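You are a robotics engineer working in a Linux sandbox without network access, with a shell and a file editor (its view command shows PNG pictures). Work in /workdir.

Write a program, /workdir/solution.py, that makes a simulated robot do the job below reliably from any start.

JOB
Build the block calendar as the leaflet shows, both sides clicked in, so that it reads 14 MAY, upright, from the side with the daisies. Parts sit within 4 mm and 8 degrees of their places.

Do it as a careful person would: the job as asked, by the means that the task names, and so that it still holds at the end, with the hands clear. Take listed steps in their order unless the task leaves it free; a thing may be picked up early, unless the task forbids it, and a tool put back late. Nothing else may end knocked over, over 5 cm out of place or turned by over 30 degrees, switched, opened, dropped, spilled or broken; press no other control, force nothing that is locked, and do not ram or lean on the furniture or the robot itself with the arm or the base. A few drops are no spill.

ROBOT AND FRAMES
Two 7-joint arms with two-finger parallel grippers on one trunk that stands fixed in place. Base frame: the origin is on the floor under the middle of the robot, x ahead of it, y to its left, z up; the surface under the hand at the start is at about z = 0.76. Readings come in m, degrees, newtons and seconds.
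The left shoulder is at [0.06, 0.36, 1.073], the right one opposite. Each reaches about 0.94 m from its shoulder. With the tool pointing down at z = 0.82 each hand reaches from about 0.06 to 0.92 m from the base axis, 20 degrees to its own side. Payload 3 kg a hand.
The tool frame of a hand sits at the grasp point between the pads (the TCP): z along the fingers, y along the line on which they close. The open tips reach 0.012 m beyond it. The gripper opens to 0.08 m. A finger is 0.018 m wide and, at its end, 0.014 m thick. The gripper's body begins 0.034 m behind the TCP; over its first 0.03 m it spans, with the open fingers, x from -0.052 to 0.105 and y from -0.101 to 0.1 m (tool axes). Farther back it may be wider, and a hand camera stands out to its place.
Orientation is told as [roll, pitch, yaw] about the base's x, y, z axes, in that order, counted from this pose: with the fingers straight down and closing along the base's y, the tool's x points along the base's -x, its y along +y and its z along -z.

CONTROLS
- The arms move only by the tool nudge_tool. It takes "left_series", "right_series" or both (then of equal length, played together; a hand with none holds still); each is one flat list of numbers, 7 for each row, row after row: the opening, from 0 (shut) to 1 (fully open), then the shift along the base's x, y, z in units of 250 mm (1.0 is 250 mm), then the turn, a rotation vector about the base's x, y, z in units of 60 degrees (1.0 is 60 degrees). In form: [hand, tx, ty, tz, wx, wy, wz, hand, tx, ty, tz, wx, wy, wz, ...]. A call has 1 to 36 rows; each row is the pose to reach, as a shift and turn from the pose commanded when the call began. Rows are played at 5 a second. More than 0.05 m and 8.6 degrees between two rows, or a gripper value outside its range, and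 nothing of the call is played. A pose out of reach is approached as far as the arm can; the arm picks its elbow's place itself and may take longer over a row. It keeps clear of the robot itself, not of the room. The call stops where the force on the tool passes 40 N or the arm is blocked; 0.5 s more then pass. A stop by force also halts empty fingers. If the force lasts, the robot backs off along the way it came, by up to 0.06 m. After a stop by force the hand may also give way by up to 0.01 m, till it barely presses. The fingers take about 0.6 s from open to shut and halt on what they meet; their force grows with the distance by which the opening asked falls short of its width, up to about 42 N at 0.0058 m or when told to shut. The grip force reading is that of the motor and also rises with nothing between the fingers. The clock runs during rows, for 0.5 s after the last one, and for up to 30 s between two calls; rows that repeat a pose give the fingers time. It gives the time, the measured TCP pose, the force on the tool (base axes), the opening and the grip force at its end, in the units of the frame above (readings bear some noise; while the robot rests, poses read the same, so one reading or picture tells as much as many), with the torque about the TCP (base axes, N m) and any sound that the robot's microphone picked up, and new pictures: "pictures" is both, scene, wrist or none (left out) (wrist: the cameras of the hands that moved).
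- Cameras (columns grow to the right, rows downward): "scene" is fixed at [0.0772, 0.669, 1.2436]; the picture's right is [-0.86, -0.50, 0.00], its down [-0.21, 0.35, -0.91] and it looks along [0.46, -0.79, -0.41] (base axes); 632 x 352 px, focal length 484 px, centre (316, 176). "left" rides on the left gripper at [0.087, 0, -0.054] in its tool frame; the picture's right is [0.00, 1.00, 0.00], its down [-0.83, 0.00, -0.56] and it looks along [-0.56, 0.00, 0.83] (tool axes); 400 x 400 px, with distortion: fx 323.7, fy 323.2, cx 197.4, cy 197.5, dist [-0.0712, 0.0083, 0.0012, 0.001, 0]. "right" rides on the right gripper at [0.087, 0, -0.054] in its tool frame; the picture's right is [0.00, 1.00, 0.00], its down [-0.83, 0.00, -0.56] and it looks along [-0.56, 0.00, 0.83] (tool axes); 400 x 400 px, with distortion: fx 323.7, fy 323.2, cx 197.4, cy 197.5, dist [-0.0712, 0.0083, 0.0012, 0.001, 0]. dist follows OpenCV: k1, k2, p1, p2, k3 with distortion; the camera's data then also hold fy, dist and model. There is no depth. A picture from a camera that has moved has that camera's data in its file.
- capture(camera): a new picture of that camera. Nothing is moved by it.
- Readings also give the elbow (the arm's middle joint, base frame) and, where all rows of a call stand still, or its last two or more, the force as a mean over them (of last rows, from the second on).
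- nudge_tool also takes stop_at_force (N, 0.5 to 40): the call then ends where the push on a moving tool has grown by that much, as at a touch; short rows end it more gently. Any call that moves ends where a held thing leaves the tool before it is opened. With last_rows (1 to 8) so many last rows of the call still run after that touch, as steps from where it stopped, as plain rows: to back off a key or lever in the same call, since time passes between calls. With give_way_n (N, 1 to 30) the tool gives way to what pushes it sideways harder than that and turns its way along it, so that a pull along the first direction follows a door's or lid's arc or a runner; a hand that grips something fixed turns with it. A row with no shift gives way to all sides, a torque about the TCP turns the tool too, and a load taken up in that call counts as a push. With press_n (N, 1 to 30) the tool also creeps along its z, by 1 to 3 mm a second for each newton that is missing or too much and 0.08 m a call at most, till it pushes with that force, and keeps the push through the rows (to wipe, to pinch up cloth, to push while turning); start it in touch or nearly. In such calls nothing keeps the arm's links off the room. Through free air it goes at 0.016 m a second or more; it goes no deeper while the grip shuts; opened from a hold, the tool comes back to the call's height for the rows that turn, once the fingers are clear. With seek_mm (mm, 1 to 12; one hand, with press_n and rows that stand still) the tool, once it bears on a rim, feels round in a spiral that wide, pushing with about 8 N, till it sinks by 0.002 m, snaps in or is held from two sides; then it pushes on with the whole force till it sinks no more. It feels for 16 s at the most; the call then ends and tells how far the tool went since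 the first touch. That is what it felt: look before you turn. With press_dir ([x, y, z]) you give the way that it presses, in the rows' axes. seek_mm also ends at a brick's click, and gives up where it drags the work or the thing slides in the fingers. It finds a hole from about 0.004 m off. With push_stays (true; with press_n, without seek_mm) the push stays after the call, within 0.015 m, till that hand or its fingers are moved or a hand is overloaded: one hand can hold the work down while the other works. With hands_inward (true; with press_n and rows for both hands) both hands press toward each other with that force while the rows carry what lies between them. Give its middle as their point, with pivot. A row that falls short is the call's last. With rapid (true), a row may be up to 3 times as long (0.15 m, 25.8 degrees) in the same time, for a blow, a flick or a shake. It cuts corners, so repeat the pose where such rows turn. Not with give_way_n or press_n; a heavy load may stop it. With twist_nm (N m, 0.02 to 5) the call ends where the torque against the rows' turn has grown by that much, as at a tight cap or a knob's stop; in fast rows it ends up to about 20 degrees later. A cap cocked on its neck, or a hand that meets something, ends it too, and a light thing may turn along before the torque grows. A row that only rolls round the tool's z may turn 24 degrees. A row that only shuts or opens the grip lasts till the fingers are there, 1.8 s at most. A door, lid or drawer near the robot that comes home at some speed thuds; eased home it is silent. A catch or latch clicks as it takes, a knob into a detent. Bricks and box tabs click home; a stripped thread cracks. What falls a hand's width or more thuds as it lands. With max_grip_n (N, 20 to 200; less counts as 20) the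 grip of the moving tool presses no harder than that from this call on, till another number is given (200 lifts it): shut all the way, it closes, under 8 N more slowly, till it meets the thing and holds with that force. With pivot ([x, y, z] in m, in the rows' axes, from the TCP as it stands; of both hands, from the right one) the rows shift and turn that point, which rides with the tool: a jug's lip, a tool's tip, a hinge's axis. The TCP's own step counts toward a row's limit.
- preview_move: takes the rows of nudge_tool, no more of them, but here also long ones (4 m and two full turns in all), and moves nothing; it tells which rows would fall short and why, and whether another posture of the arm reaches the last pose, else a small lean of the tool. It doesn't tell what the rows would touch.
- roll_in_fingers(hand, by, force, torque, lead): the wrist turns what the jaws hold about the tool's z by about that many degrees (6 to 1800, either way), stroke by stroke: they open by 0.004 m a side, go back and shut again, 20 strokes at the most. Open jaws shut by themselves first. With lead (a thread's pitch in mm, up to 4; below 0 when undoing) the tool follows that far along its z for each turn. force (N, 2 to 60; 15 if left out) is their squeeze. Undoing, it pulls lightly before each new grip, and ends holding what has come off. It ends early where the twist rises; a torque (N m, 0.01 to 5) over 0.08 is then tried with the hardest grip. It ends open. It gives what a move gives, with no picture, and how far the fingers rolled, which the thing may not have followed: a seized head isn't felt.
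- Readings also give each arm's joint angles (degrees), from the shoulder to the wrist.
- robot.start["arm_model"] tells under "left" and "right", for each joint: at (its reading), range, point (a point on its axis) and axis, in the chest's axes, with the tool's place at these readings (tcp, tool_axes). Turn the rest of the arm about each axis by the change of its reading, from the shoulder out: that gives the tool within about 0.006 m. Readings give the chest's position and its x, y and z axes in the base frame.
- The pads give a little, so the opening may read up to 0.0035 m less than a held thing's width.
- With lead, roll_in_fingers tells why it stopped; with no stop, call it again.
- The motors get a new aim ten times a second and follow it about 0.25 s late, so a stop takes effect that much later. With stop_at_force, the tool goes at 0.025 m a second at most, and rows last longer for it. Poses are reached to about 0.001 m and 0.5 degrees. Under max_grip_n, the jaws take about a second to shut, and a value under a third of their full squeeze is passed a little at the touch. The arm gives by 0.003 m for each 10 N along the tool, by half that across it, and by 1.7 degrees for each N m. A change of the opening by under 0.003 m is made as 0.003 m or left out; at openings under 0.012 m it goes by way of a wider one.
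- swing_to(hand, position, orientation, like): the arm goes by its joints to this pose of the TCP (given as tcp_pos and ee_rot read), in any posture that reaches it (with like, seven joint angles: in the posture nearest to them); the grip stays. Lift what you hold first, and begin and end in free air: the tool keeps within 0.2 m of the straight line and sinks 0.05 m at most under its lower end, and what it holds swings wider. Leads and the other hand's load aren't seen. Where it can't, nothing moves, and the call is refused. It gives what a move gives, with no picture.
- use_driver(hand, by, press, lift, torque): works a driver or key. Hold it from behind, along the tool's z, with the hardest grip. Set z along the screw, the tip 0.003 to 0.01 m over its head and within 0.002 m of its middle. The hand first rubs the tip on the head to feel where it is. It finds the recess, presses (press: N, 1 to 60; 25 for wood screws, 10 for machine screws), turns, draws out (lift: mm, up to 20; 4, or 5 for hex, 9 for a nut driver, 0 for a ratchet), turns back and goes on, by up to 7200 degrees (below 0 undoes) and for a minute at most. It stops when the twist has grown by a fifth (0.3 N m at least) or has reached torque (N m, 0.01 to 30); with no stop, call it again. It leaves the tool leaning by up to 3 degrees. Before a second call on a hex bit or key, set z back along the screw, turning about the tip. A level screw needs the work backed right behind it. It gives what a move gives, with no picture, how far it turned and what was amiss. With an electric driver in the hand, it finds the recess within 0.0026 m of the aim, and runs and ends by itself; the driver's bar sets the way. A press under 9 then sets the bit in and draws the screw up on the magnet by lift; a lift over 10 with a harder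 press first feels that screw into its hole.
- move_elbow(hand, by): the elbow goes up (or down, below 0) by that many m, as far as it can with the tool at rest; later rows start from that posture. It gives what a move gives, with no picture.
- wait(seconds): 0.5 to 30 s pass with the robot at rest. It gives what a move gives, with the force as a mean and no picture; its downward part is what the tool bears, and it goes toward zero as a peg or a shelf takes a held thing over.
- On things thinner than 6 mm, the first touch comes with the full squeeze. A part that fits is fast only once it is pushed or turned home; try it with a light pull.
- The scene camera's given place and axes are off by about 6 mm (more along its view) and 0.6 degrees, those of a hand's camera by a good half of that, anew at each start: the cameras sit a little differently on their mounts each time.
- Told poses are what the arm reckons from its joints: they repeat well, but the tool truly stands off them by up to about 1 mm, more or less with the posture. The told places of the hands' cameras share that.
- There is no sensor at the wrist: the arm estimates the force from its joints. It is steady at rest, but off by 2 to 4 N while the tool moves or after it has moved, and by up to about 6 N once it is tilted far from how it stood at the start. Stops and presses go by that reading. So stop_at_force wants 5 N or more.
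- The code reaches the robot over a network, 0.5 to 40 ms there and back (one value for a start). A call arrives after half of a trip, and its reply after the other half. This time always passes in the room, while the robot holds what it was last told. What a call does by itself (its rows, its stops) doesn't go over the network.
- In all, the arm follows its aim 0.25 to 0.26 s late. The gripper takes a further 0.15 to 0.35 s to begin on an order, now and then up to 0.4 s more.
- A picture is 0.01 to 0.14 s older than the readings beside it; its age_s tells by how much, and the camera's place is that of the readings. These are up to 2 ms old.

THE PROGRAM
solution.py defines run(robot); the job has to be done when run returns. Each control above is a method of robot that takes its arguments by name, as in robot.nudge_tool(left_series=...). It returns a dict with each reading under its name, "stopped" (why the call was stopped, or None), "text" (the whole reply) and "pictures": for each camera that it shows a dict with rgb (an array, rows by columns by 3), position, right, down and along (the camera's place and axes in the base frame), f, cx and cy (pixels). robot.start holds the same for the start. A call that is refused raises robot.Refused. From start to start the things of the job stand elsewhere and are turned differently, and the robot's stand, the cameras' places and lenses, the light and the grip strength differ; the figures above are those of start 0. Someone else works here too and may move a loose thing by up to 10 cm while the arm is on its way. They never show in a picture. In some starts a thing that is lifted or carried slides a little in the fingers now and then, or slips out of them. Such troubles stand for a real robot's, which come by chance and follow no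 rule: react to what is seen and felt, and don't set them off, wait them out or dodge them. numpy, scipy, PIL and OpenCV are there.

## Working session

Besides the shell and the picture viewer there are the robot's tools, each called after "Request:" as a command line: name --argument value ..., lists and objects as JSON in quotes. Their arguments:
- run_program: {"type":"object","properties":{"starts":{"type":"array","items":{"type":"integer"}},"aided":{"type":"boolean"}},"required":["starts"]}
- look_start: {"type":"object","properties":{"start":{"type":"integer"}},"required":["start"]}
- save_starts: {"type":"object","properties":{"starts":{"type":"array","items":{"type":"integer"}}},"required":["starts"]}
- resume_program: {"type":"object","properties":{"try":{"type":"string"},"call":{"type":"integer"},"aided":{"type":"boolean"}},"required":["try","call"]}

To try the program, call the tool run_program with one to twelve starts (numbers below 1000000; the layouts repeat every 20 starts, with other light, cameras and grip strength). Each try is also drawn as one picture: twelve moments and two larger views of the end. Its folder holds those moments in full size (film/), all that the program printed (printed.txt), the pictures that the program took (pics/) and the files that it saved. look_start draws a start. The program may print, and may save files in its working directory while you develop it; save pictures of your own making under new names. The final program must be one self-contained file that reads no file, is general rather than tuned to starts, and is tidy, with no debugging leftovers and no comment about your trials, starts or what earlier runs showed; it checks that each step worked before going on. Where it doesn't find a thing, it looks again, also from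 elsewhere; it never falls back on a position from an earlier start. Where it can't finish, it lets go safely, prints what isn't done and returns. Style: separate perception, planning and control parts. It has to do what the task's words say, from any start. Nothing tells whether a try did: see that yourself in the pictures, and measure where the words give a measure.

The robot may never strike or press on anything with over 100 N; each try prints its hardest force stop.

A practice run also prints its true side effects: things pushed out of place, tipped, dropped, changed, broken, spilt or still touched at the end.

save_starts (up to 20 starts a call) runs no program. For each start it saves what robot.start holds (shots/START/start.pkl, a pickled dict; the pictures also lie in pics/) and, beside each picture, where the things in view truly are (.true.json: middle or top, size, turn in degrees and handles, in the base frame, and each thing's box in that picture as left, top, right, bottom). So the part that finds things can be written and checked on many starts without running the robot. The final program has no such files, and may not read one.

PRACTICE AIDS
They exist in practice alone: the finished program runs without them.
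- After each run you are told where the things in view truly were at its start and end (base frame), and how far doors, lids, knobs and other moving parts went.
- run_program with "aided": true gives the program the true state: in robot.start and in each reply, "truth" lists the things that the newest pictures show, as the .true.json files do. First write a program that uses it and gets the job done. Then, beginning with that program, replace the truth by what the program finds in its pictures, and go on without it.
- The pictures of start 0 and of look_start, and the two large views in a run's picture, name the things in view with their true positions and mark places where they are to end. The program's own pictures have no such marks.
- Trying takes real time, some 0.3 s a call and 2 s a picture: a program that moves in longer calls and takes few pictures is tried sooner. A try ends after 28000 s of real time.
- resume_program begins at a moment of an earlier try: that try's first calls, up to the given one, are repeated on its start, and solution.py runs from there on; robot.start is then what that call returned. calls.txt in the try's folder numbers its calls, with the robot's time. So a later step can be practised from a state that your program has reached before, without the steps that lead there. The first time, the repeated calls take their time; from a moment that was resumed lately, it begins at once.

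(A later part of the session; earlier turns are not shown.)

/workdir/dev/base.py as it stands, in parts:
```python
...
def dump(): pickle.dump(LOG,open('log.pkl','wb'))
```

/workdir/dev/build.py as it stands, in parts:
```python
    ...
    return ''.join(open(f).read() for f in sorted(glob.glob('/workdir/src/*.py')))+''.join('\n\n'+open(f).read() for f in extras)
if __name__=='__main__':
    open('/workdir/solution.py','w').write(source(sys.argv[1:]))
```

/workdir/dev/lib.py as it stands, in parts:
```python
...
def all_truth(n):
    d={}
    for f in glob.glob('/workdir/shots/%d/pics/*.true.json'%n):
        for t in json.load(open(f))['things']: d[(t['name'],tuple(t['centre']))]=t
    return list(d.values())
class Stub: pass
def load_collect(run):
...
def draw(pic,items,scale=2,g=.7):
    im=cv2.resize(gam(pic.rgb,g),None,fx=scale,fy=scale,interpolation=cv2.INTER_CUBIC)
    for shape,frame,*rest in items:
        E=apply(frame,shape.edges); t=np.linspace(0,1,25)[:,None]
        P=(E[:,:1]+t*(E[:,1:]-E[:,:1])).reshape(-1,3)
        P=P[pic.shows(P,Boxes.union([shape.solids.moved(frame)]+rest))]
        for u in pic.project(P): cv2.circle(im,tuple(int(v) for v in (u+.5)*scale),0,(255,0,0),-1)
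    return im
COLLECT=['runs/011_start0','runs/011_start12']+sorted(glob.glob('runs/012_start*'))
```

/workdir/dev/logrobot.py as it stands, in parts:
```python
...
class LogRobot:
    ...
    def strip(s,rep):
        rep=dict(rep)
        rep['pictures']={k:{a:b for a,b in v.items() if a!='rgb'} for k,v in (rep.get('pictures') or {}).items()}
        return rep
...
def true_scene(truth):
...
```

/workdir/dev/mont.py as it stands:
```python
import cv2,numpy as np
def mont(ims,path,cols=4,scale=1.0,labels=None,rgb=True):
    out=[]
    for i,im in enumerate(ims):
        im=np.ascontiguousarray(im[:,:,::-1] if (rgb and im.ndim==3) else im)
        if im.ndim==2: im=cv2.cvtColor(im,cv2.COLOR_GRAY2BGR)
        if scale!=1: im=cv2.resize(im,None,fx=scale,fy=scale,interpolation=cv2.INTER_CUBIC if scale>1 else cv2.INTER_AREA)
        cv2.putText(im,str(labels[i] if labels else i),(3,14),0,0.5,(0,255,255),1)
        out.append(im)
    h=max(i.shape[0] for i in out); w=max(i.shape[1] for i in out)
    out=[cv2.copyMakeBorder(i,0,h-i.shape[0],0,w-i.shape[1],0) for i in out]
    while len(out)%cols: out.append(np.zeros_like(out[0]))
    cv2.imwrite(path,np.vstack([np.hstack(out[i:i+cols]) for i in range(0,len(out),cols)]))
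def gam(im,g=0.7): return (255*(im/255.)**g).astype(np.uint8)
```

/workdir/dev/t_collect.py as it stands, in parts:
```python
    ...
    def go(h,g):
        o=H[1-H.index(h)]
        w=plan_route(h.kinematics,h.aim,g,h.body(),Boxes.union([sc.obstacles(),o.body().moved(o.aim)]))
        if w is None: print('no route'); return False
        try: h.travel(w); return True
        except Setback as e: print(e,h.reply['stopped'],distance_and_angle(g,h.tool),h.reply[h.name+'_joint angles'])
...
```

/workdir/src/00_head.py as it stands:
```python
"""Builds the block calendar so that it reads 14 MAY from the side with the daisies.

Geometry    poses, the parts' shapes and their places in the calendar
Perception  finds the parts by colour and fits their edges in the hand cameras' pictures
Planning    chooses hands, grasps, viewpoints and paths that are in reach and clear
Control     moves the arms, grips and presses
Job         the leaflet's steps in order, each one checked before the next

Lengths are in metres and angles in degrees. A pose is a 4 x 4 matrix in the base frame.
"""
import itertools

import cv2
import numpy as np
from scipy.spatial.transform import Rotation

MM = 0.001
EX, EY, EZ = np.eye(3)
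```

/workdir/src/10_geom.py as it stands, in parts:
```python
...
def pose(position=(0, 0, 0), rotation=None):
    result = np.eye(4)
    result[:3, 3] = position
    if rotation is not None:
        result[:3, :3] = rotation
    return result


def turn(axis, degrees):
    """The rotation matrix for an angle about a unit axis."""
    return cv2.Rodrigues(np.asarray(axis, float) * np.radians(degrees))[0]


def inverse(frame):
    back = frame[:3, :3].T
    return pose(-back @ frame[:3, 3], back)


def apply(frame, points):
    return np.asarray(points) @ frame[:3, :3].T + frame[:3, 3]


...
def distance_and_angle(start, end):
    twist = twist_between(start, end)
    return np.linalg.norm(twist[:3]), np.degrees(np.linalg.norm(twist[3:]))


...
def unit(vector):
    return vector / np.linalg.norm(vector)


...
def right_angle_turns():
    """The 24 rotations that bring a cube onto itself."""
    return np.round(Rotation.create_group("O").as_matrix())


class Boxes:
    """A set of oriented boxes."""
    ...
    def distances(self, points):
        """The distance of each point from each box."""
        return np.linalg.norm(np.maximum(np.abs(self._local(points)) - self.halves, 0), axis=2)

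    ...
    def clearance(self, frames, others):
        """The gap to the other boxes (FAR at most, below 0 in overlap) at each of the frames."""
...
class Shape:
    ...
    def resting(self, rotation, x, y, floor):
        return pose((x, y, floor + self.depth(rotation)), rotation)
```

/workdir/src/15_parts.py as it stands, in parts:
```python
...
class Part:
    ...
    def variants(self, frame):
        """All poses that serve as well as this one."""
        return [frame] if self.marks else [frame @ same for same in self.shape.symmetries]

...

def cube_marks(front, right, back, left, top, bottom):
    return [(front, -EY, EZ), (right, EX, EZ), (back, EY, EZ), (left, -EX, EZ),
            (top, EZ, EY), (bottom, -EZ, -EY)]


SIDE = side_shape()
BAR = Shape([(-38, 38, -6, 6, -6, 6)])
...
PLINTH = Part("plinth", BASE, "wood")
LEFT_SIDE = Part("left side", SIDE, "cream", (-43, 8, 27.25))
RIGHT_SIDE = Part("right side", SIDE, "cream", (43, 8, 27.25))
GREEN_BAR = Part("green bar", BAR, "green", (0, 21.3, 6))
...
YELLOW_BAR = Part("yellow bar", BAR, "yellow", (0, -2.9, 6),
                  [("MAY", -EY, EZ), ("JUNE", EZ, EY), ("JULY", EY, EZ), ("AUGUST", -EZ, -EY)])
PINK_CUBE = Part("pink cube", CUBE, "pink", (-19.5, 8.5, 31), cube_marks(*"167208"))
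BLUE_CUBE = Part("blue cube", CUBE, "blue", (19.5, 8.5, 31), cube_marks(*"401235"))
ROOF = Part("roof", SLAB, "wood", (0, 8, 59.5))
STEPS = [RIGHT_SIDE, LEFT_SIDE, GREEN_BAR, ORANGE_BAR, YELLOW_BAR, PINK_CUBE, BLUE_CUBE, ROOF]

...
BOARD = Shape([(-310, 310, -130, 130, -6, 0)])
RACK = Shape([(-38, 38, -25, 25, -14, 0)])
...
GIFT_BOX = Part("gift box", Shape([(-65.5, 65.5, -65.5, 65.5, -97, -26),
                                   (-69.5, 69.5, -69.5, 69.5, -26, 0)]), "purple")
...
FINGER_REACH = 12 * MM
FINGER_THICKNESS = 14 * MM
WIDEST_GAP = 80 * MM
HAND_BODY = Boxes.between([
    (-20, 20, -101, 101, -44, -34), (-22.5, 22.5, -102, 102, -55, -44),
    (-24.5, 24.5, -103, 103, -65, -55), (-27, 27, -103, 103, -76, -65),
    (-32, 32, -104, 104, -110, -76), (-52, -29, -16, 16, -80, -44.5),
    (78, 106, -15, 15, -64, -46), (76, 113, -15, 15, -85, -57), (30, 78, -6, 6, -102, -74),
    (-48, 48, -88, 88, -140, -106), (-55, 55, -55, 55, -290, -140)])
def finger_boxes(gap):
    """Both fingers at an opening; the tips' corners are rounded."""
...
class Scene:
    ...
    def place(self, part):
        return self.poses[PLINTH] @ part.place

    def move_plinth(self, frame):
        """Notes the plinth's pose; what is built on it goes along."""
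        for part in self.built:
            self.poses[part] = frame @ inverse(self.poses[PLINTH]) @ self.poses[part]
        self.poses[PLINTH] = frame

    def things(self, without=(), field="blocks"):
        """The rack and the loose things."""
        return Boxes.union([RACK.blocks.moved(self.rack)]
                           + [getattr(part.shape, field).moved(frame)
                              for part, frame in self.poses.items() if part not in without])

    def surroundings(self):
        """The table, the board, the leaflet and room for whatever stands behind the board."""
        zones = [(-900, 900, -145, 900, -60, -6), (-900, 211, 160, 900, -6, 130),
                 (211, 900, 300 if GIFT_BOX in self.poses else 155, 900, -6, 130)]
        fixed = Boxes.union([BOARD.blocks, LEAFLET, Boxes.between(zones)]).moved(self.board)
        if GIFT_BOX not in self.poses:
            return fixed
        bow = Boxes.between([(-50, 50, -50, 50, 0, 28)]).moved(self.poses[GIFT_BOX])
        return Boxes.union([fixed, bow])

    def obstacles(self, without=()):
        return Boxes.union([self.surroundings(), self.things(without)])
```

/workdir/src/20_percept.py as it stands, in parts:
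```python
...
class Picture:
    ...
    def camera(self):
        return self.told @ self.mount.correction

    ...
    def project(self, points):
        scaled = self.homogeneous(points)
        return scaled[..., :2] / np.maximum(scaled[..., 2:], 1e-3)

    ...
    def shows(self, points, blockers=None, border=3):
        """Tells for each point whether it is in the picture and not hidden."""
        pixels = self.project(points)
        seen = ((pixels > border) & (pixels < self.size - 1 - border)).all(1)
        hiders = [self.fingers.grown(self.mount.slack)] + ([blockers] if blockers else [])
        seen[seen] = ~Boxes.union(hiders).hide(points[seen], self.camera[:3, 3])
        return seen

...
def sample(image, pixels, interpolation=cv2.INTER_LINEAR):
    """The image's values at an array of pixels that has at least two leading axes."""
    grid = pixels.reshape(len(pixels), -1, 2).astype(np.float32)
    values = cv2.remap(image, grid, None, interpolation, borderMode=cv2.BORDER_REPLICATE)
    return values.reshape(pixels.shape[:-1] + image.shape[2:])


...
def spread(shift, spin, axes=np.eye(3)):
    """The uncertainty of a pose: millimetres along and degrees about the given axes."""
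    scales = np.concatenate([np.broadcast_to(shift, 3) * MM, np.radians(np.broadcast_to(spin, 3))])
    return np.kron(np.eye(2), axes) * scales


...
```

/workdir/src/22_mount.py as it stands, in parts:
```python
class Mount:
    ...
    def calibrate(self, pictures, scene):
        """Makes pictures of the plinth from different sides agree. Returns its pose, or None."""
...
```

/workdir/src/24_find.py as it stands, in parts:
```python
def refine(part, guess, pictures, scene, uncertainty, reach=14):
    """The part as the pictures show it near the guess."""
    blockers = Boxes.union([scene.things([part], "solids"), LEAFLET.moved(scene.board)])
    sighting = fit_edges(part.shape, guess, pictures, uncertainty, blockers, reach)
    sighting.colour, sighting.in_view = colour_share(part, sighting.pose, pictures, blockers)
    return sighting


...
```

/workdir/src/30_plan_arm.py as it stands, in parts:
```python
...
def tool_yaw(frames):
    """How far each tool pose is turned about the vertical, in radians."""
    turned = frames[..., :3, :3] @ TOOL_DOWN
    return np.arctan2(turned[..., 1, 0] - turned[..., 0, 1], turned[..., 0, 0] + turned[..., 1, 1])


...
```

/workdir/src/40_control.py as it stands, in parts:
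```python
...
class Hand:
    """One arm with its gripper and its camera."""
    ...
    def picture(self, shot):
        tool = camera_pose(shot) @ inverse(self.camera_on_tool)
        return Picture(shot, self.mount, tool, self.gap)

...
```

View /workdir/dev/m.png

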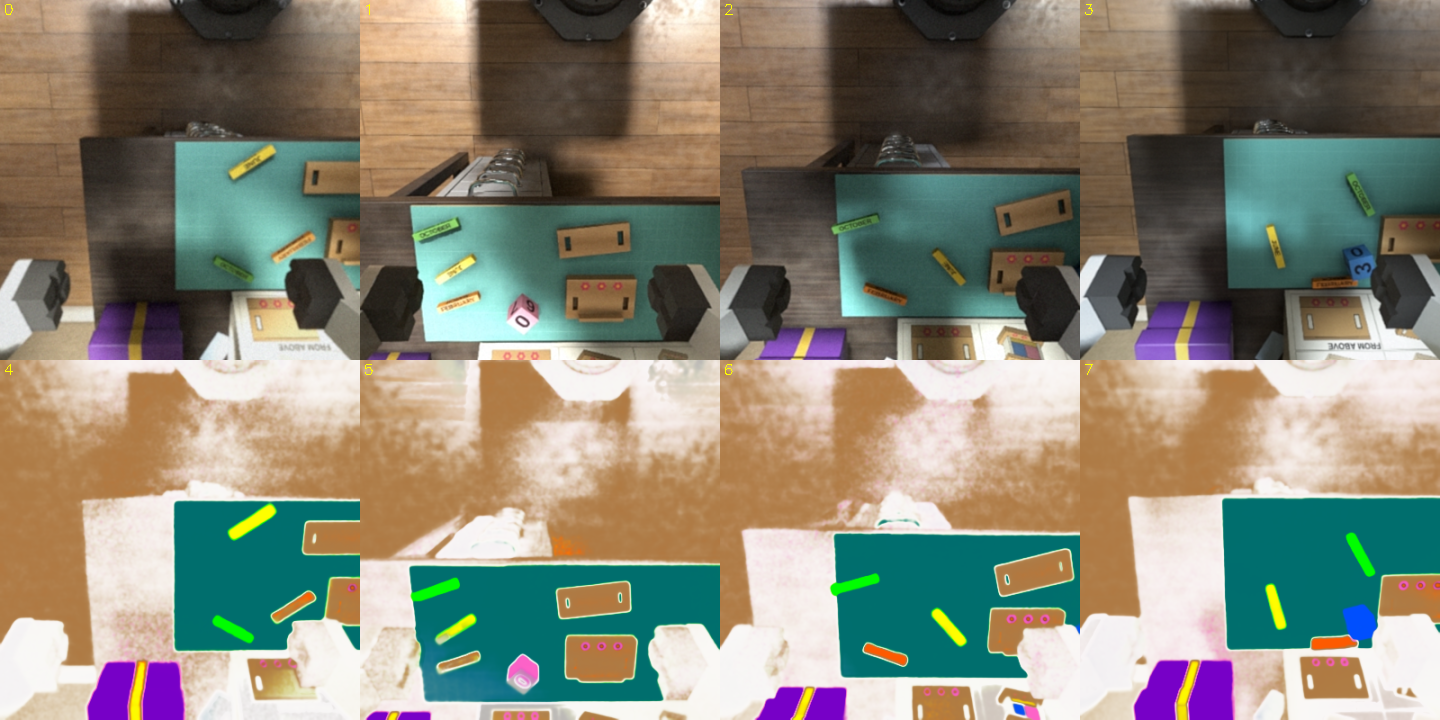

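```bash
cd /workdir; cat > dev/glyphs.py <<'EOF'
exec(open('/workdir/dev/lib.py').read())
FACES=[(-EY,EZ),(EX,EZ),(EY,EZ),(-EX,EZ),(EZ,EY)]
acc={}
for run in COLLECT:
    H,pics,tr,truth=load_collect(run)
    for h in H: H[h].mount.calibrate([q for tag,hh,q in pics if tag=='calib' and hh==h],tr)
    for part in (PINK_CUBE,BLUE_CUBE,YELLOW_BAR):
        if run.endswith('start0') and part is BLUE_CUBE: continue
        for tag,h,p in pics:
            if tag in('start','survey'): continue
            s=refine(part,tr.poses[part],[p],tr,spread((1.5,1.5,.7),(.5,.5,1.5)),8)
            if s.merit<.7 or s.in_view<.95: continue
            for i,(n,up) in enumerate(FACES):
                right=np.cross(up,n); half=part.shape.half; w,hh=abs(half@right),abs(half@up)
                if w<.01: continue
                c=n*abs(half@n); eye=apply(inverse(s.pose),p.camera[:3,3])-c
                res=(unit(eye)@n)*p.lens[0,0]/np.linalg.norm(eye)/1000
                if res<.5: continue
                a,b=np.meshgrid((np.arange(round(w*8000))+.5)/4000-w,hh-(np.arange(round(hh*8000))+.5)/4000)
                X=apply(s.pose,c+a[...,None]*right+b[...,None]*up)
                if not p.shows(X[::8,::8].reshape(-1,3),tr.things([part])).all(): continue
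                g=sample(p.rgb,p.project(X),cv2.INTER_CUBIC).sum(2); g/=np.percentile(g,80)
                acc.setdefault((part.name,i),[]).append((res**3,g))
G={k:sum(w*g for w,g in v)/sum(w for w,g in v) for k,v in acc.items()}
pickle.dump(G,open('dev/glyphs.pkl','wb'))
keys=sorted(G); print([(k,len(acc[k])) for k in keys])
mont([np.uint8(np.clip(G[k]*220,0,255)) for k in keys if 'cube' in k[0]],'dev/a.png',5,1,[k[1] for k in keys if 'cube' in k[0]])
mont([np.uint8(np.clip(G[k]*220,0,255)) for k in keys if 'bar' in k[0]],'dev/b.png',3,1,[k[1] for k in keys if 'bar' in k[0]])
a,b=cv2.imread('dev/a.png'),cv2.imread('dev/b.png'); W=max(a.shape[1],b.shape[1])
cv2.imwrite('dev/m.png',np.vstack([cv2.copyMakeBorder(i,0,0,0,W-i.shape[1],0) for i in(a,b)]))
EOF
python3 dev/glyphs.py
```

```text
[(('blue cube', 0), 7), (('blue cube', 1), 11), (('blue cube', 2), 4), (('blue cube', 3), 8), (('blue cube', 4), 20), (('pink cube', 0), 5), (('pink cube', 1), 10), (('pink cube', 2), 5), (('pink cube', 3), 7), (('pink cube', 4), 19), (('yellow bar', 0), 10), (('yellow bar', 2), 13), (('yellow bar', 4), 24)]
```

View /workdir/dev/m.png

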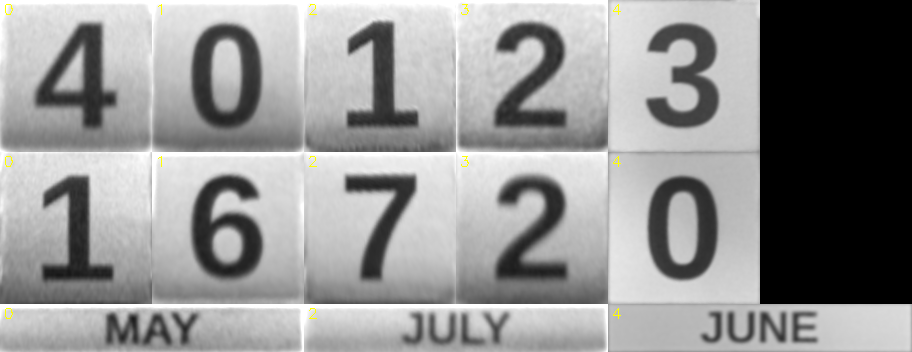

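```bash
cd /workdir; cat > /tmp/g.py <<'EOF'
exec(open('/workdir/dev/lib.py').read())
G=pickle.load(open('dev/glyphs.pkl','rb'))
def art(g,cols,rows,cell):
    h,w=g.shape; W,Hh=int(cols*cell*4),int(rows*cell*4)
    bg=cv2.GaussianBlur(cv2.dilate(g.astype('f4'),np.ones((1,41))),(0,0),3); g=g/bg
    c=g[(h-Hh)//2:(h+Hh)//2,(w-W)//2:(w+W)//2]; c=cv2.resize(c,(cols,rows),interpolation=cv2.INTER_AREA)
    lo=np.percentile(c,5); ink=(0.97-c)/(0.97-lo)
    return [''.join('#' if v>.66 else '+' if v>.33 else '.' for v in r) for r in ink]
D={'0':G['pink cube',4],'1':G['pink cube',0],'2':G['pink cube',3],'3':G['blue cube',4],'4':G['blue cube',0],'6':G['pink cube',1],'7':G['pink cube',2]}
d='\n'.join(' '.join(r) for r in zip(*[art(g,11,14,2) for g in D.values()]))
w='\n'.join(' '.join(r) for r in zip(*[art(G['yellow bar',i],32,9,1) for i in(0,4,2)]))
open('src/23_marks.py','w').write('''

DIGITS = """
%s
"""
MONTHS = """
%s
"""


def glyphs(names, cell, drawing):
    """The drawn glyphs by name, each as its pixel's size and its picture, two pixels a cell."""
    columns = zip(*(line.split() for line in drawing.strip().splitlines()))
    inks = [np.float32([[".+#".index(sign) for sign in row] for row in rows]) for rows in columns]
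    return {name: (cell / 2, cv2.resize(-ink, None, fx=2, fy=2)) for name, ink in zip(names, inks)}


GLYPHS = {**glyphs("0123467", 2 * MM, DIGITS), **glyphs(["MAY", "JUNE", "JULY"], 1 * MM, MONTHS)}


def mark_evidence(shape, frame, mark, picture, blockers):
    """Above 0 where the picture shows the mark on that face, below 0 where it shows another."""
    name, normal, up = mark
    pitch, glyph = GLYPHS[name]
    middle = normal * abs(shape.half @ normal)
    to_eye = apply(inverse(frame), picture.camera[:3, 3]) - middle
    sharpness = pitch * picture.lens[0, 0] * (to_eye @ normal) / (to_eye @ to_eye)
    if sharpness < 0.15:
        return 0.0
    down, across = (np.arange(size + 4) - (size + 3) / 2 for size in glyph.shape)
    points = apply(frame, middle + pitch * (across[:, None] * np.cross(up, normal)
                                            - down[:, None, None] * up))
    if picture.shows(points[2:-2:4, 2:-2:4].reshape(-1, 3), blockers).mean() < 0.85:
        return 0.0
    patch = sample(picture.rgb, picture.project(points)).sum(2)
    match = cv2.matchTemplate(patch, glyph, cv2.TM_CCOEFF_NORMED).max()
    return min(sharpness / 0.6, 1.0) * (max(match, 0.0) ** 2 - 0.4)


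def read_marks(part, frame, pictures, blockers):
    """Turns a fitted pose so that the part's marks are where the pictures show them.

    Returns that pose and its lead over the next best way to turn it.
    """
    options = [frame @ same for same in part.shape.symmetries]
    scores = np.array([sum(mark_evidence(part.shape, option, mark, picture, blockers)
                           for mark in part.marks for picture in pictures) for option in options])
    second, best = np.argsort(scores)[-2:]
    return options[best], scores[best] - max(scores[second], 0.0)
'''%(d,w))
print(d);print(w)
EOF
python3 /tmp/g.py
python3 - <<'EOF'
p='/workdir/src/15_parts.py'; s=open(p).read()
s=s.replace('''def cube_marks(front, right, back, left, top, bottom):
    return [(front, -EY, EZ), (right, EX, EZ), (back, EY, EZ), (left, -EX, EZ),
            (top, EZ, EY), (bottom, -EZ, -EY)]''','''def cube_marks(front, right, back, left, top):
    return [(front, -EY, EZ), (right, EX, EZ), (back, EY, EZ), (left, -EX, EZ), (top, EZ, EY)]''')
s=s.replace(''', ("JULY", EY, EZ), ("AUGUST", -EZ, -EY)])''',''', ("JULY", EY, EZ)])''').replace('"167208"','"16720"').replace('"401235"','"40123"')
open(p,'w').write(s)
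EOF
cat > /tmp/t.py <<'EOF'
exec(open('/workdir/dev/lib.py').read())
res={}
for run in COLLECT:
    H,pics,tr,truth=load_collect(run)
    for h in H: H[h].mount.calibrate([q for tag,hh,q in pics if tag=='calib' and hh==h],tr)
    for part in (PINK_CUBE,BLUE_CUBE,YELLOW_BAR):
        for tag,h,p in pics:
            s=refine(part,tr.poses[part],[p],tr,spread((1.5,1.5,.7),(3,3,1.5)),8)
            if s.merit<.5: continue
            t=time.time(); f,lead=read_marks(part,s.pose,[p],tr.things([part])); t=time.time()-t
            ok=distance_and_angle(f,tr.poses[part])[1]<30
            res.setdefault((part.name,'far' if tag in('start','survey') else 'aimed' if tag==part.name else 'near'),[]).append(lead if ok else -abs(lead)-1e-9 if lead>0 else 0)
for k,v in sorted(res.items()): print(k,' '.join('%.2f'%x for x in sorted(v)))
print(t)
EOF
python3 /tmp/t.py
```

```text
....++..... .....++.... ....+++.... ....+++.... ......+++.. ....+++.... .+++...+++.
..+#####... ...+###.... ..+##+##+.. ..###+##+.. .....####.. ...#####+.. .###+++###.
..##+.###.. ..#####.... .+##+.+##+. .+##+.+##.. ....+####.. ..##+.+##.. .++....+##.
.+##...##.. .+#.+##.... .+##...##+. .##+...##+. ....##+##.. .+##...++.. .......##..
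.##+...##+. ....+##.... .......##+. .......##+. ...+#.+##.. .##+....... ......+##..
.##+...##+. ....+##.... ......+##+. ......+##.. ..+#+.+##.. .##+.##+... ......##...
.##+...###. ....+##.... .....+###.. ....####... ..##..+##.. .###++###.. .....##+...
.##+...###. ....+##.... ....+###... ....####+.. .+#+..+##.. .###...##+. ....+##....
.##+...##+. ....+##.... ...+##+.... .......##+. .##...+##.. .##+...###. ....##+....
.##+...##+. ....+##.... ..+##+..... .......###. +##+..++##+ .##+...###. ....##.....
.+##...##.. ....+##.... .+##+...... .##+...###. +#+...+###+ .+##...##+. ...+##.....
..##+.###.. ..+.+##.... .###...+++. .###+.+##+. ......+##.. ..##+.+##.. ...###.....
..+#####... .###+++###. .###..+###. ..###+##+.. ......+##.. ...#####+.. ...###.....
....++..... .+++....++. .++.....++. ....+++.... .......++.. ........... ...+++.....
.....++..........+...+....+..... ....++..+....++.++...+..++++++.. .....+++.......+..+....+....+...
....+##...##+...##+..##..+#+.... ...+##+.#+...##.##+..#+.##++#+.. ....+###.##...+#.##....##..+#+..
....+##+..##+...###..+#+.##..... .....#+.#+...##.###..#+.##...... .....+##.##...##.##....+#++##...
....+###.+##+..+#+#+..####+..... .....#+.#+...#+.###+.#+.##+++... ......##.##...##+##.....####....
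....+###+###+..##+##...###...... .....#+.#+...#+.#++#+#+.#####+.. ......##.##...##+##.....+##+....
....+#+###+#+.+##+##...##+...... .....#+.#+...#+.#+.###+.##...... ......##.##...##.##......##.....
....+#+###.##.+#++##+..##+...... .+#.+#+.##..+#+.#+..##+.##...... ..+#++##.##+..##.##+.....##.....
....+#++#+.##+##...##..##+...... ..####..+####+..#+..+#+.######.. ..+####+..#####+.+###++..##.....
.....+..+..+++++...++..++....... ................................ ...++++...+++++...+++++..++.....
('blue cube', 'aimed') 0.33 0.43 0.45 0.47 0.57 0.71 0.73 0.79 0.80 0.84
('blue cube', 'far') -0.02 0.38 0.41 0.45 0.47 0.48 0.52 0.53 0.57 0.58 0.58 0.59 0.60 0.61 0.62 0.63 0.64 0.68 0.78 0.82
('blue cube', 'near') -0.06 -0.04 -0.02 -0.02 -0.02 0.00 0.00 0.00 0.00 0.00 0.00 0.02 0.20 0.23 0.26 0.29 0.32 0.32 0.35 0.36 0.38 0.41 0.42 0.42 0.42 0.43 0.44 0.48 0.48 0.49 0.51 0.54 0.56 0.59 0.60 0.63 0.63 0.65 0.70 0.73 0.73 0.74 0.77 0.80 0.85 0.90 0.90 0.93 0.94 0.97 0.97 1.02 1.08
('pink cube', 'aimed') 0.01 0.04 0.49 0.58 0.64 0.66 0.67 0.69 0.73 1.08
('pink cube', 'far') -0.00 0.00 0.11 0.11 0.22 0.22 0.22 0.22 0.24 0.26 0.32 0.35 0.36 0.43 0.43 0.44 0.47 0.51 0.59 0.61 0.64 0.69
('pink cube', 'near') -0.09 -0.06 -0.04 -0.02 0.00 0.00 0.00 0.00 0.00 0.00 0.00 0.00 0.00 0.00 0.00 0.16 0.19 0.21 0.22 0.23 0.23 0.24 0.30 0.35 0.37 0.40 0.45 0.50 0.50 0.52 0.52 0.54 0.58 0.58 0.59 0.62 0.68 0.69 0.71 0.73 0.79 0.79 0.80 0.83 0.89 0.91 0.94 0.96 0.97 0.98 0.99 1.04 1.06 1.08 1.12 1.18 1.20 1.24
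('yellow bar', 'aimed') 0.00 0.26 0.28 0.36 0.44 0.46 0.65 0.75 0.78 0.80
('yellow bar', 'far') -0.03 -0.02 -0.00 0.00 0.00 0.00 0.00 0.00 0.00 0.00 0.03 0.03 0.04 0.10 0.10 0.13 0.16 0.16 0.21 0.31 0.32
('yellow bar', 'near') -0.02 0.00 0.00 0.00 0.00 0.00 0.00 0.00 0.00 0.00 0.00 0.00 0.00 0.00 0.00 0.00 0.03 0.07 0.08 0.08 0.09 0.09 0.10 0.11 0.12 0.15 0.16 0.17 0.20 0.21 0.22 0.22 0.23 0.24 0.26 0.27 0.27 0.28 0.28 0.31 0.31 0.32 0.34 0.35 0.36 0.38 0.39 0.42 0.43 0.44 0.52 0.57 0.59 0.61 0.62 0.62 0.64 0.65 0.66 0.76
0.004026174545288086
```

```bash
cd /workdir; sed -i 's/    bg=cv2.GaussianBlur.*/    m=int((w-W)\/2)-2; g=g\/cv2.GaussianBlur(np.c_[g[:,m-8:m],g[:,-m:-m+8]].mean(1,keepdims=True).astype("f4"),(0,0),2)/' /tmp/g.py; python3 /tmp/g.py | head -14
cat > src/34_plan_grasp.py <<'EOF'


HOVER = 60 * MM
SLACK = 4 * MM

Transfer = collections.namedtuple("Transfer", "hand grasp width target final")


class Grasps:
    """The ways to hold a shape: tool poses in its frame, with their widths and drawbacks."""

    LEANS = (0, 8, -8, 15, -15, 22, -22, 30, -30, 40, -40, 50, -50)
    OFFSETS = np.array([0, 4, -4, 8, -8, 16, -16, 26, -26]) * MM

    def __init__(self, shape):
        found = [grasp for axes in right_angle_turns() for grasp in self._entering(shape, axes)]
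        tools, widths, costs = (np.array(field) for field in zip(*found))
        clear = HAND_BODY.clearance(tools, shape.blocks) > 3 * MM
        self.tools, self.widths, self.costs = tools[clear], widths[clear], costs[clear]

    def _entering(self, shape, axes):
        """The grasps that close along the axes' y and come in along their z."""
        corners = shape.corners @ axes
        length, width, depth = np.ptp(corners, axis=0)
        if width > WIDEST_GAP - 3 * MM:
            return
        full = min(depth - 2.5 * MM, 0.42 * depth + 4.5 * MM)
        for bite, lean, offset in itertools.product(
                (full, 0.7 * full) if full > 15 * MM else (full,), self.LEANS, self.OFFSETS):
            if offset and abs(offset) > length / 2 - 10 * MM:
                continue
            sine, cosine = np.sin(np.radians(lean)), np.cos(np.radians(lean))
            tip = max(12 * cosine + 6 * abs(sine), 10 * cosine + 9 * abs(sine)) * MM
            touch = max(FINGER_REACH - bite / 2, 2 * MM)
            position = (offset - touch * sine, 0, corners[:, 2].min() + bite - tip)
            area = min(bite, 19 * MM) * min(length, 18 * MM) / MM ** 2
            cost = (150 / area + (offset / (12 * MM)) ** 2 + abs(lean) / 100 + 0.3 * (bite < full)
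                    + 1.5 * (width > WIDEST_GAP - 10 * MM))
            yield pose(axes @ position, axes @ turn(EY, lean)), width, cost

    def costs_at(self, frames, hands, obstacles, wanted=True):
        """The cost of each grasp, by frame, hand and grasp; infinite where it won't do."""
        tools = np.asarray(frames)[:, None] @ self.tools
        costs = np.full((len(frames), len(hands), len(self.tools)), np.inf)
        upright = (tools[..., 2, 2] < -0.4) & (np.abs(tools[..., 2, 1]) < 0.3)
        for width in np.unique(self.widths):
            at, grasp = np.nonzero(upright & wanted & (self.widths == width))
            costs[at, :, grasp] = approach_costs(tools[at, grasp], width + SLACK, hands, obstacles)
        return costs


def approach_costs(tools, gap, hands, obstacles):
    """What it costs each hand to come down to each tool pose with the fingers that far apart."""
    costs = np.full((len(tools), len(hands)), np.inf)
    fingers, index = finger_boxes(gap), np.arange(len(tools))
    room = np.column_stack([hand.kinematics.room(tools) for hand in hands])
    space = np.full(len(tools), Boxes.FAR)
    index = index[room.max(1, initial=-1) > 0]
    for lift in np.linspace(0, HOVER, 4):
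        raised = tools[index]
        raised[:, 2, 3] += lift
        space[index] = np.minimum(space[index], HAND_BODY.clearance(raised, obstacles))
        index = index[(space[index] > 3 * MM) & (fingers.clearance(raised, obstacles) > 1.1 * MM)]
    tools, room = tools[index], room[index]
    cramped = finger_boxes(gap + 6 * MM).clearance(tools, obstacles) < 1.1 * MM
    tilt = np.degrees(np.arccos(np.clip(-tools[:, 2, 2], -1, 1)))
    shared = cramped + (tilt / 30) ** 2 + (np.maximum(12 * MM - space[index], 0) / (5 * MM)) ** 2
    costs[index] = np.where(room > 0, shared[:, None] + (np.maximum(20 - room, 0) / 12) ** 2, np.inf)
    return costs


def free_spots(part, scene, near, count=5):
    """Points on the board, apart from each other, with room for the part to be set down."""
    grid = [(x, y, 0) for x in range(-250, 251, 20) for y in range(-80, 61, 20)]
    points = apply(scene.board, np.array(grid) * MM)
    space = scene.things([part]).distances(points + 10 * MM * EZ).min(1) - part.shape.radius
    merit = np.minimum(space, 0.04) - 0.08 * np.linalg.norm(points - near, axis=1)
    spots = []
    for point in points[np.argsort(-merit)][space[np.argsort(-merit)] > 8 * MM]:
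        if len(spots) < count and all(np.linalg.norm(point - spot) > 0.075 for spot in spots):
            spots.append(point)
    return spots


def ways_to_lie(part, rotation):
    """The ways that the part can lie, the one nearest to that rotation first."""
    stances = part.shape.stances()
    options = {tuple(np.round((stance @ same[:3, :3])[2])): stance @ same[:3, :3]
               for stance in stances for same in part.shape.symmetries}
    return sorted(options.values(), key=lambda option: -option[2] @ rotation[2])


def staging_poses(part, scene, stances, spots):
    """Poses for the part to rest in between two grasps."""
    return [part.shape.resting(turn(EZ, angle) @ stance, *spot[:2], scene.floor)
            for stance in stances for spot in spots for angle in range(0, 360, 30)]


def tipped(part, frame, floor):
    """Poses on an edge from which the part tips into that pose when it is let go."""
    half, rotation = part.shape.half, frame[:3, :3]
    return [part.shape.resting(turn(rotation[:, axis], angle) @ rotation, *frame[:2, 3], floor)
            for axis in range(3) for angle in (-20, 20)
            if abs(rotation[2, axis]) < 0.1 and np.ptp(np.delete(half, axis)) < 1 * MM]


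class TransferPlanner:
    """Finds the next move of a part toward its place: straight there or by way of the board."""

    REGRASP = 4.0

    def __init__(self, part, scene, hands, mishaps):
        self.part, self.scene, self.hands = part, scene, hands
        self.grasps, self.obstacles = Grasps(part.shape), scene.obstacles([part])
        self.take = self._costs([scene.poses[part]])[0] + self.grasps.costs
        tools = scene.poses[part] @ self.grasps.tools
        for hand, tool in mishaps:
            alike = np.linalg.norm(tools[:, :3, :3] - tool[:3, :3], axis=(1, 2)) < 0.5
            self.take[hands.index(hand), alike] += 1.5
        self.targets = part.variants(scene.set_down(part))
        self.put = self._costs(self.targets)

    def _costs(self, frames, wanted=True):
        return self.grasps.costs_at(frames, self.hands, self.obstacles, wanted)

    def _ranked(self, costs, targets, final, count=12):
        """The cheapest (cost, transfer) pairs from costs by target, hand and grasp."""
        order = np.argsort(costs, axis=None)[:count]
        return [(costs[at, hand, grasp], Transfer(
            self.hands[hand], self.grasps.tools[grasp], self.grasps.widths[grasp], targets[at],
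            final)) for at, hand, grasp in zip(*np.unravel_index(order, costs.shape))
                if np.isfinite(costs[at, hand, grasp])]

    def _by_the_board(self, turn_over):
        part, scene = self.part, self.scene
        frame = scene.poses[part]
        stances = ways_to_lie(part, frame[:3, :3])
        spots = free_spots(part, scene, (frame + scene.poses[PLINTH])[:3, 3] / 2, 5 - 2 * turn_over)
        rests = staging_poses(part, scene, stances if turn_over else stances[:1], spots)
        if not rests:
            return []
        to_go = self.put.min(0)
        useful = turn_over | np.isfinite(np.minimum(self.take, to_go)).any(0)
        at_rest = self._costs(rests, useful)
        releases, settles, letting_go = rests, np.arange(len(rests)), at_rest
        if turn_over:
            extra = [(edge, index) for index, rest in enumerate(rests)
                     for edge in tipped(part, rest, scene.floor)]
            if extra:
                edges, indices = zip(*extra)
                releases, settles = rests + list(edges), np.append(settles, indices)
                letting_go = np.concatenate([at_rest, self._costs(edges) + 0.5])
        for _ in range(5):
            onward = (at_rest + self.grasps.costs + to_go).min((1, 2)) + self.REGRASP
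            through = letting_go + onward[settles, None, None]
            to_go = np.minimum(to_go, through.min(0))
        return self._ranked(self.take + through, releases, False)

    def transfers(self):
        """The transfers that lead on, the best one first."""
        if not np.isfinite(self.take).any() or not np.isfinite(self.put).any():
            return []
        found = self._ranked(self.take + self.put, self.targets, True)
        least = (self.take.min() + self.put.min() + self.REGRASP)
        if not found or found[0][0] > least + 1.5:
            found += self._by_the_board(False)
        if not found:
            found = self._by_the_board(True)
        return [transfer for _, transfer in sorted(found, key=lambda pair: pair[0])]
EOF
python3 - <<'EOF'
p='/workdir/src/15_parts.py'; s=open(p).read()
s=s.replace('''    def move_plinth(self''','''    def set_down(self, part):
        """Where the part is let go: a bar leaves room for a finger behind it."""
        ahead = FINGER_THICKNESS + 3.5 * MM if part.shape is BAR else 0.0
        return self.place(part) @ pose(-ahead * EY)

    def move_plinth(self''')
open(p,'w').write(s)
p='/workdir/src/00_head.py'; s=open(p).read()
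s=s.replace('import itertools','import collections\nimport itertools')
open(p,'w').write(s)
EOF
cat > dev/plan_all.py <<'EOF'
exec(open('/workdir/dev/lib.py').read())
def desc(tool):
    z=tool[:3,2]; return 'yaw%4.0f tilt%3.0f'%(np.degrees(tool_yaw(tool)),np.degrees(np.arccos(-z[2])))
def simulate(sc,H,parts,verbose=True):
    for part in parts:
        line=[]
        for hop in range(6):
            t=time.time(); P=TransferPlanner(part,sc,H,[]); T=P.transfers(); t=time.time()-t
            if not T: line.append('NO PLAN take %.1f put %.1f'%(P.take.min(),P.put.min())); break
            tr=T[0]; a,b=sc.poses[part]@tr.grasp,tr.target@tr.grasp
            gi=np.argmin(np.abs(P.grasps.tools-tr.grasp).sum((1,2))); hi=H.index(tr.hand)
            line.append('%s w%.0f %s->%s c%.1f+%.1f %.1fs'%(tr.hand.name[0],tr.width*1000,desc(a),desc(b),P.take[hi,gi],P._costs([tr.target])[0,hi,gi],t))
            if tr.final: break
            st=ways_to_lie(part,tr.target[:3,:3])[0]; R=tr.target[:3,:3]; up=R@st[2]
            ax=np.cross(up,EZ); R=(turn(unit(ax),np.degrees(np.arcsin(np.linalg.norm(ax)))) if np.linalg.norm(ax)>1e-6 else np.eye(3))@R
            sc.poses[part]=part.shape.resting(R,*tr.target[:2,3],sc.floor)
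        if verbose or len(line)>1 or 'NO' in line[0] or P.take[hi,gi]>5 or P.put.min()>5: print('  ',part.name.ljust(10),' | '.join(line))
        sc.poses[part]=sc.place(part); sc.built.append(part)
if __name__=='__main__':
  for n in map(int,sys.argv[2:]):
    r=Stub(); r.start=pickle.load(open('shots/%d/start.pkl'%n,'rb')); H=[Hand(r,h) for h in('left','right')]
    sc=true_scene(all_truth(n)+[t for t in all_truth(n+20) if 'side' not in t['name']]); print(n,len(sc.poses))
    sc.poses[GIFT_BOX]=pose(sc.board[:3,3]+[.225,-.37,.091],turn(EZ,0))
    simulate(sc,H,STEPS,sys.argv[1]=='v')
EOF
python3 dev/plan_all.py v 0 8
```

```text
....+++.... .....++.... ....+++.... ....+++.... ......+++.. ....+++.... .+++++++++.
..+#####... ...+###.... ..+#####+.. ..######+.. .....####.. ...#####+.. .#########.
..###+###.. ..#####.... .+##+++##+. .+##++###.. ....+####.. ..##+.+##.. .++++++###.
.+##...##.. .+#++##.... .+##...##+. .##+...##+. ....#####.. .+##...+... .......##..
.##+...##+. ....+##.... .......##+. .......##+. ...+#++##.. .##+....... ......+#+..
.##+...##+. ....+##.... ......+##+. ......###.. ...#+.+##.. .##++##+... ......##...
.##+...###. ....+##.... .....+###.. ....####... ..##..+##.. .########.. .....##+...
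.##+...###. ....+##.... ....+###... ....####+.. .+#+..+##.. .###...##+. ....+##....
.##+...##+. ....+##.... ...+##+.... .......##+. .##...###.. .##+...###. ....##+....
.##+...##+. ....+##.... ..+##+..... .......###. +#########+ .##+...+##. ....##.....
.+##...##.. ....+##.... .+##+...... .##+...###. +#########+ .+##...##+. ...+##.....
..##++###.. ..+.+##+... .####+++++. .####+###+. ......+##.. ..###+###.. ...###.....
..+#####... .#########. .#########. ..######+.. ......+##.. ...#####+.. ...###.....
....+++.... .+++++++++. .++++++++.. ....+++.... .......++.. ........... ...++......
0 9
   right side l w8 yaw   0 tilt  0->yaw   0 tilt  0 c0.7+0.0 0.4s
   left side  r w8 yaw   0 tilt  0->yaw   0 tilt  0 c0.7+0.0 0.4s
   green bar  NO PLAN take 1.0 put inf
   orange bar NO PLAN take 5.4 put inf
   yellow bar NO PLAN take inf put inf
   pink cube  r w38 yaw -17 tilt  8->yaw  90 tilt  8 c0.6+0.1 0.4s
   blue cube  l w38 yaw  50 tilt  8->yaw -90 tilt  8 c0.6+0.1 0.3s
   roof       l w50 yaw -72 tilt  0->yaw -90 tilt  0 c1.1+0.0 0.4s
8 9
   right side r w8 yaw   0 tilt 30->yaw   0 tilt 30 c2.7+1.0 0.3s
   left side  l w8 yaw   0 tilt 15->yaw   0 tilt 15 c1.1+0.3 0.3s
   green bar  NO PLAN take 0.9 put inf
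   orange bar NO PLAN take 0.9 put inf
   yellow bar NO PLAN take 0.9 put inf
   pink cube  r w38 yaw -41 tilt  8->yaw  90 tilt  8 c0.6+0.1 0.3s
   blue cube  l w38 yaw -90 tilt  0->yaw-150 tilt  0 c0.4+0.0 5.1s | r w38 yaw-150 tilt  8->yaw  90 tilt  8 c0.6+0.1 0.3s
   roof       NO PLAN take inf put 0.0
```

```bash
cd /workdir; cat > /tmp/t.py <<'EOF'
exec(open('/workdir/dev/lib.py').read())
n=0
r=Stub(); r.start=pickle.load(open('shots/%d/start.pkl'%n,'rb')); H=[Hand(r,h) for h in('left','right')]
sc=true_scene(all_truth(n))
for p in STEPS[:2]: sc.poses[p]=sc.place(p); sc.built.append(p)
G=Grasps(BAR); print(len(G.tools),np.unique(G.widths))
for part,T in ((GREEN_BAR,sc.set_down(GREEN_BAR)),(YELLOW_BAR,sc.poses[YELLOW_BAR])):
    tools=T@G.tools; ob=sc.obstacles([part])
    k=np.nonzero((tools[:,2,2]<-.8)&(abs(tools[:,2,1])<.1))[0]
    b=HAND_BODY.clearance(tools[k],ob); 
    for i in np.argsort(-b)[:8]:
        j=k[i]; print(part.name,'w%.0f'%(G.widths[j]*1000),G.tools[j][:3,3]*1000,tools[j][:3,2],'body %.1f'%(b[i]*1000),'fing %.1f'%(1000*finger_boxes(G.widths[j]+.004).clearance(tools[j],ob)[0]),[round(h.kinematics.room(tools[j])[0]) for h in H])
EOF
python3 /tmp/t.py
```

```text
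1240 [0.012 0.076]
green bar w12 [-6.124  0.     9.644] [-0.     0.259 -0.966] body 2.9 fing 1.7 [-28, 47]
green bar w12 [6.124 0.    9.644] [ 0.    -0.259 -0.966] body 2.9 fing 1.7 [49, -25]
green bar w12 [-13.284   0.      9.874] [-0.     0.375 -0.927] body 2.1 fing 1.7 [-31, 42]
green bar w12 [13.284  0.     9.874] [ 0.    -0.375 -0.927] body 2.1 fing 1.7 [44, -28]
green bar w12 [2.124 0.    9.644] [ 0.    -0.259 -0.966] body 1.8 fing 1.7 [49, -25]
green bar w12 [-2.124  0.     9.644] [-0.     0.259 -0.966] body 1.8 fing 1.7 [-28, 47]
green bar w12 [-14.124   0.      9.644] [-0.     0.259 -0.966] body 0.8 fing 1.7 [-28, 47]
green bar w12 [14.124  0.     9.644] [ 0.    -0.259 -0.966] body 0.8 fing 1.7 [50, -24]
yellow bar w76 [0.  0.  8.5] [ 0.  0. -1.] body 1.0 fing 2.5 [44, 43]
yellow bar w76 [ 0.    -1.009  9.218] [ 0.138  0.015 -0.99 ] body -2.7 fing 2.5 [46, 45]
yellow bar w76 [ 0.    -1.876  9.644] [ 0.257  0.027 -0.966] body -8.3 fing 2.5 [45, 43]
yellow bar w76 [0.    1.009 9.218] [-0.138 -0.015 -0.99 ] body -8.4 fing 2.5 [41, 40]
yellow bar w76 [ 0.    -2.716  9.874] [ 0.373  0.039 -0.927] body -14.5 fing 2.5 [38, 34]
yellow bar w76 [ 0.    -2.716  9.874] [ 0.373  0.039 -0.927] body -19.1 fing 2.5 [38, 34]
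yellow bar w76 [ 0.    -3.625  9.892] [ 0.497  0.052 -0.866] body -23.2 fing 2.5 [30, 24]
yellow bar w76 [ 0.    -3.625  9.892] [ 0.497  0.052 -0.866] body -23.2 fing 2.5 [30, 24]
```

```bash
cd /workdir; python3 - <<'EOF'
p='/workdir/src/15_parts.py'; s=open(p).read()
s=s.replace('''        """Where the part is let go: a bar leaves room for a finger behind it."""
        ahead = FINGER_THICKNESS + 3.5 * MM if part.shape is BAR else 0.0
        return self.place(part) @ pose(-ahead * EY)
''','''        """Where the part is let go: a bar in front of the sides, to be pushed in from there."""
        return self.poses[PLINTH] @ (BAR_DOORSTEP if part.shape is BAR else part.place)
''')
s=s.replace('''STEPS = [''','''BAR_DOORSTEP = pose(np.array([0, -25, 6]) * MM)
STEPS = [''')
s=s.replace("(-900, 211, 160, 900, -6, 130)","(-900, -211, 160, 900, -6, 130)")
open(p,'w').write(s)
p='/workdir/src/34_plan_grasp.py'; s=open(p).read()
s=s.replace("26, -26]) * MM","26, -26, 36, -36, 46, -46]) * MM")
s=s.replace("(offset / (12 * MM)) ** 2","abs(offset) / (16 * MM)")
open(p,'w').write(s)
EOF
python3 dev/plan_all.py q 0 1 2 3 4 5 6 7 8 9 > /tmp/a.txt & python3 dev/plan_all.py q 10 11 12 13 14 15 16 17 18 19 > /tmp/b.txt; wait; cat /tmp/a.txt /tmp/b.txt | sed 's/yaw//g; s/tilt/t/g; s/  */ /g'
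```

```text
0 9
 orange bar r w76 5 t 0-> 30 t 0 c3.6+0.0 1.3s | r w12 120 t 8-> 90 t 8 c1.0+2.0 0.7s
 yellow bar NO PLAN take inf put 0.9
1 9
2 9
3 9
4 9
5 9
6 9
7 9
8 9
 blue cube l w38 -90 t 0-> 180 t 0 c0.4+0.0 6.2s | r w38 180 t 8-> 90 t 8 c0.6+0.1 0.5s
 roof r w50 -83 t 40-> -90 t 40 c6.2+1.8 0.6s
9 9
 orange bar r w76 -10 t 0-> 90 t 0 c2.8+0.0 1.1s | r w12 -0 t 8-> 90 t 8 c1.0+2.0 0.6s
 blue cube l w38 6 t 0-> 150 t 0 c0.4+0.0 4.6s | l w38 -120 t 8-> -90 t 8 c0.6+0.1 0.4s
10 9
11 9
12 9
 green bar NO PLAN take inf put 0.9
13 9
14 9
15 9
16 9
17 9
18 9
 orange bar r w76 4 t 8-> -0 t 8 c3.6+0.1 1.7s | r w12 90 t 8-> 90 t 8 c1.0+2.0 0.7s
 blue cube NO PLAN take inf put 0.0
19 9
```

```bash
cd /workdir; cat > /tmp/v.py <<'EOF'
exec(open('/workdir/dev/lib.py').read())
ims=[]
H,pics,tr,truth=load_collect('runs/011_start12')
for h in H: H[h].mount.calibrate([q for tag,hh,q in pics if tag=='calib' and hh==h],tr)
gb=pose(tr.board[:3,3]+[.225,-.37,.091],turn(EZ,0))
p=[p for tag,h,p in pics if tag=='green bar'][0]; ims.append(draw(p,[(BAR,tr.poses[GREEN_BAR]),(GIFT_BOX.shape,gb),(BOARD,tr.board)],1.5))
H,pics,tr,truth=load_collect('runs/012_start18')
for h in H: H[h].mount.calibrate([q for tag,hh,q in pics if tag=='calib' and hh==h],tr)
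p=[p for tag,h,p in pics if tag=='right side'][0]; ims.append(draw(p,[(RACK,tr.rack),(SIDE,tr.poses[LEFT_SIDE]),(SIDE,tr.poses[RIGHT_SIDE]),(BOARD,tr.board)],1.5))
mont(ims,'dev/m.png',2)
EOF
python3 /tmp/v.py
```

```text
(no output)
```

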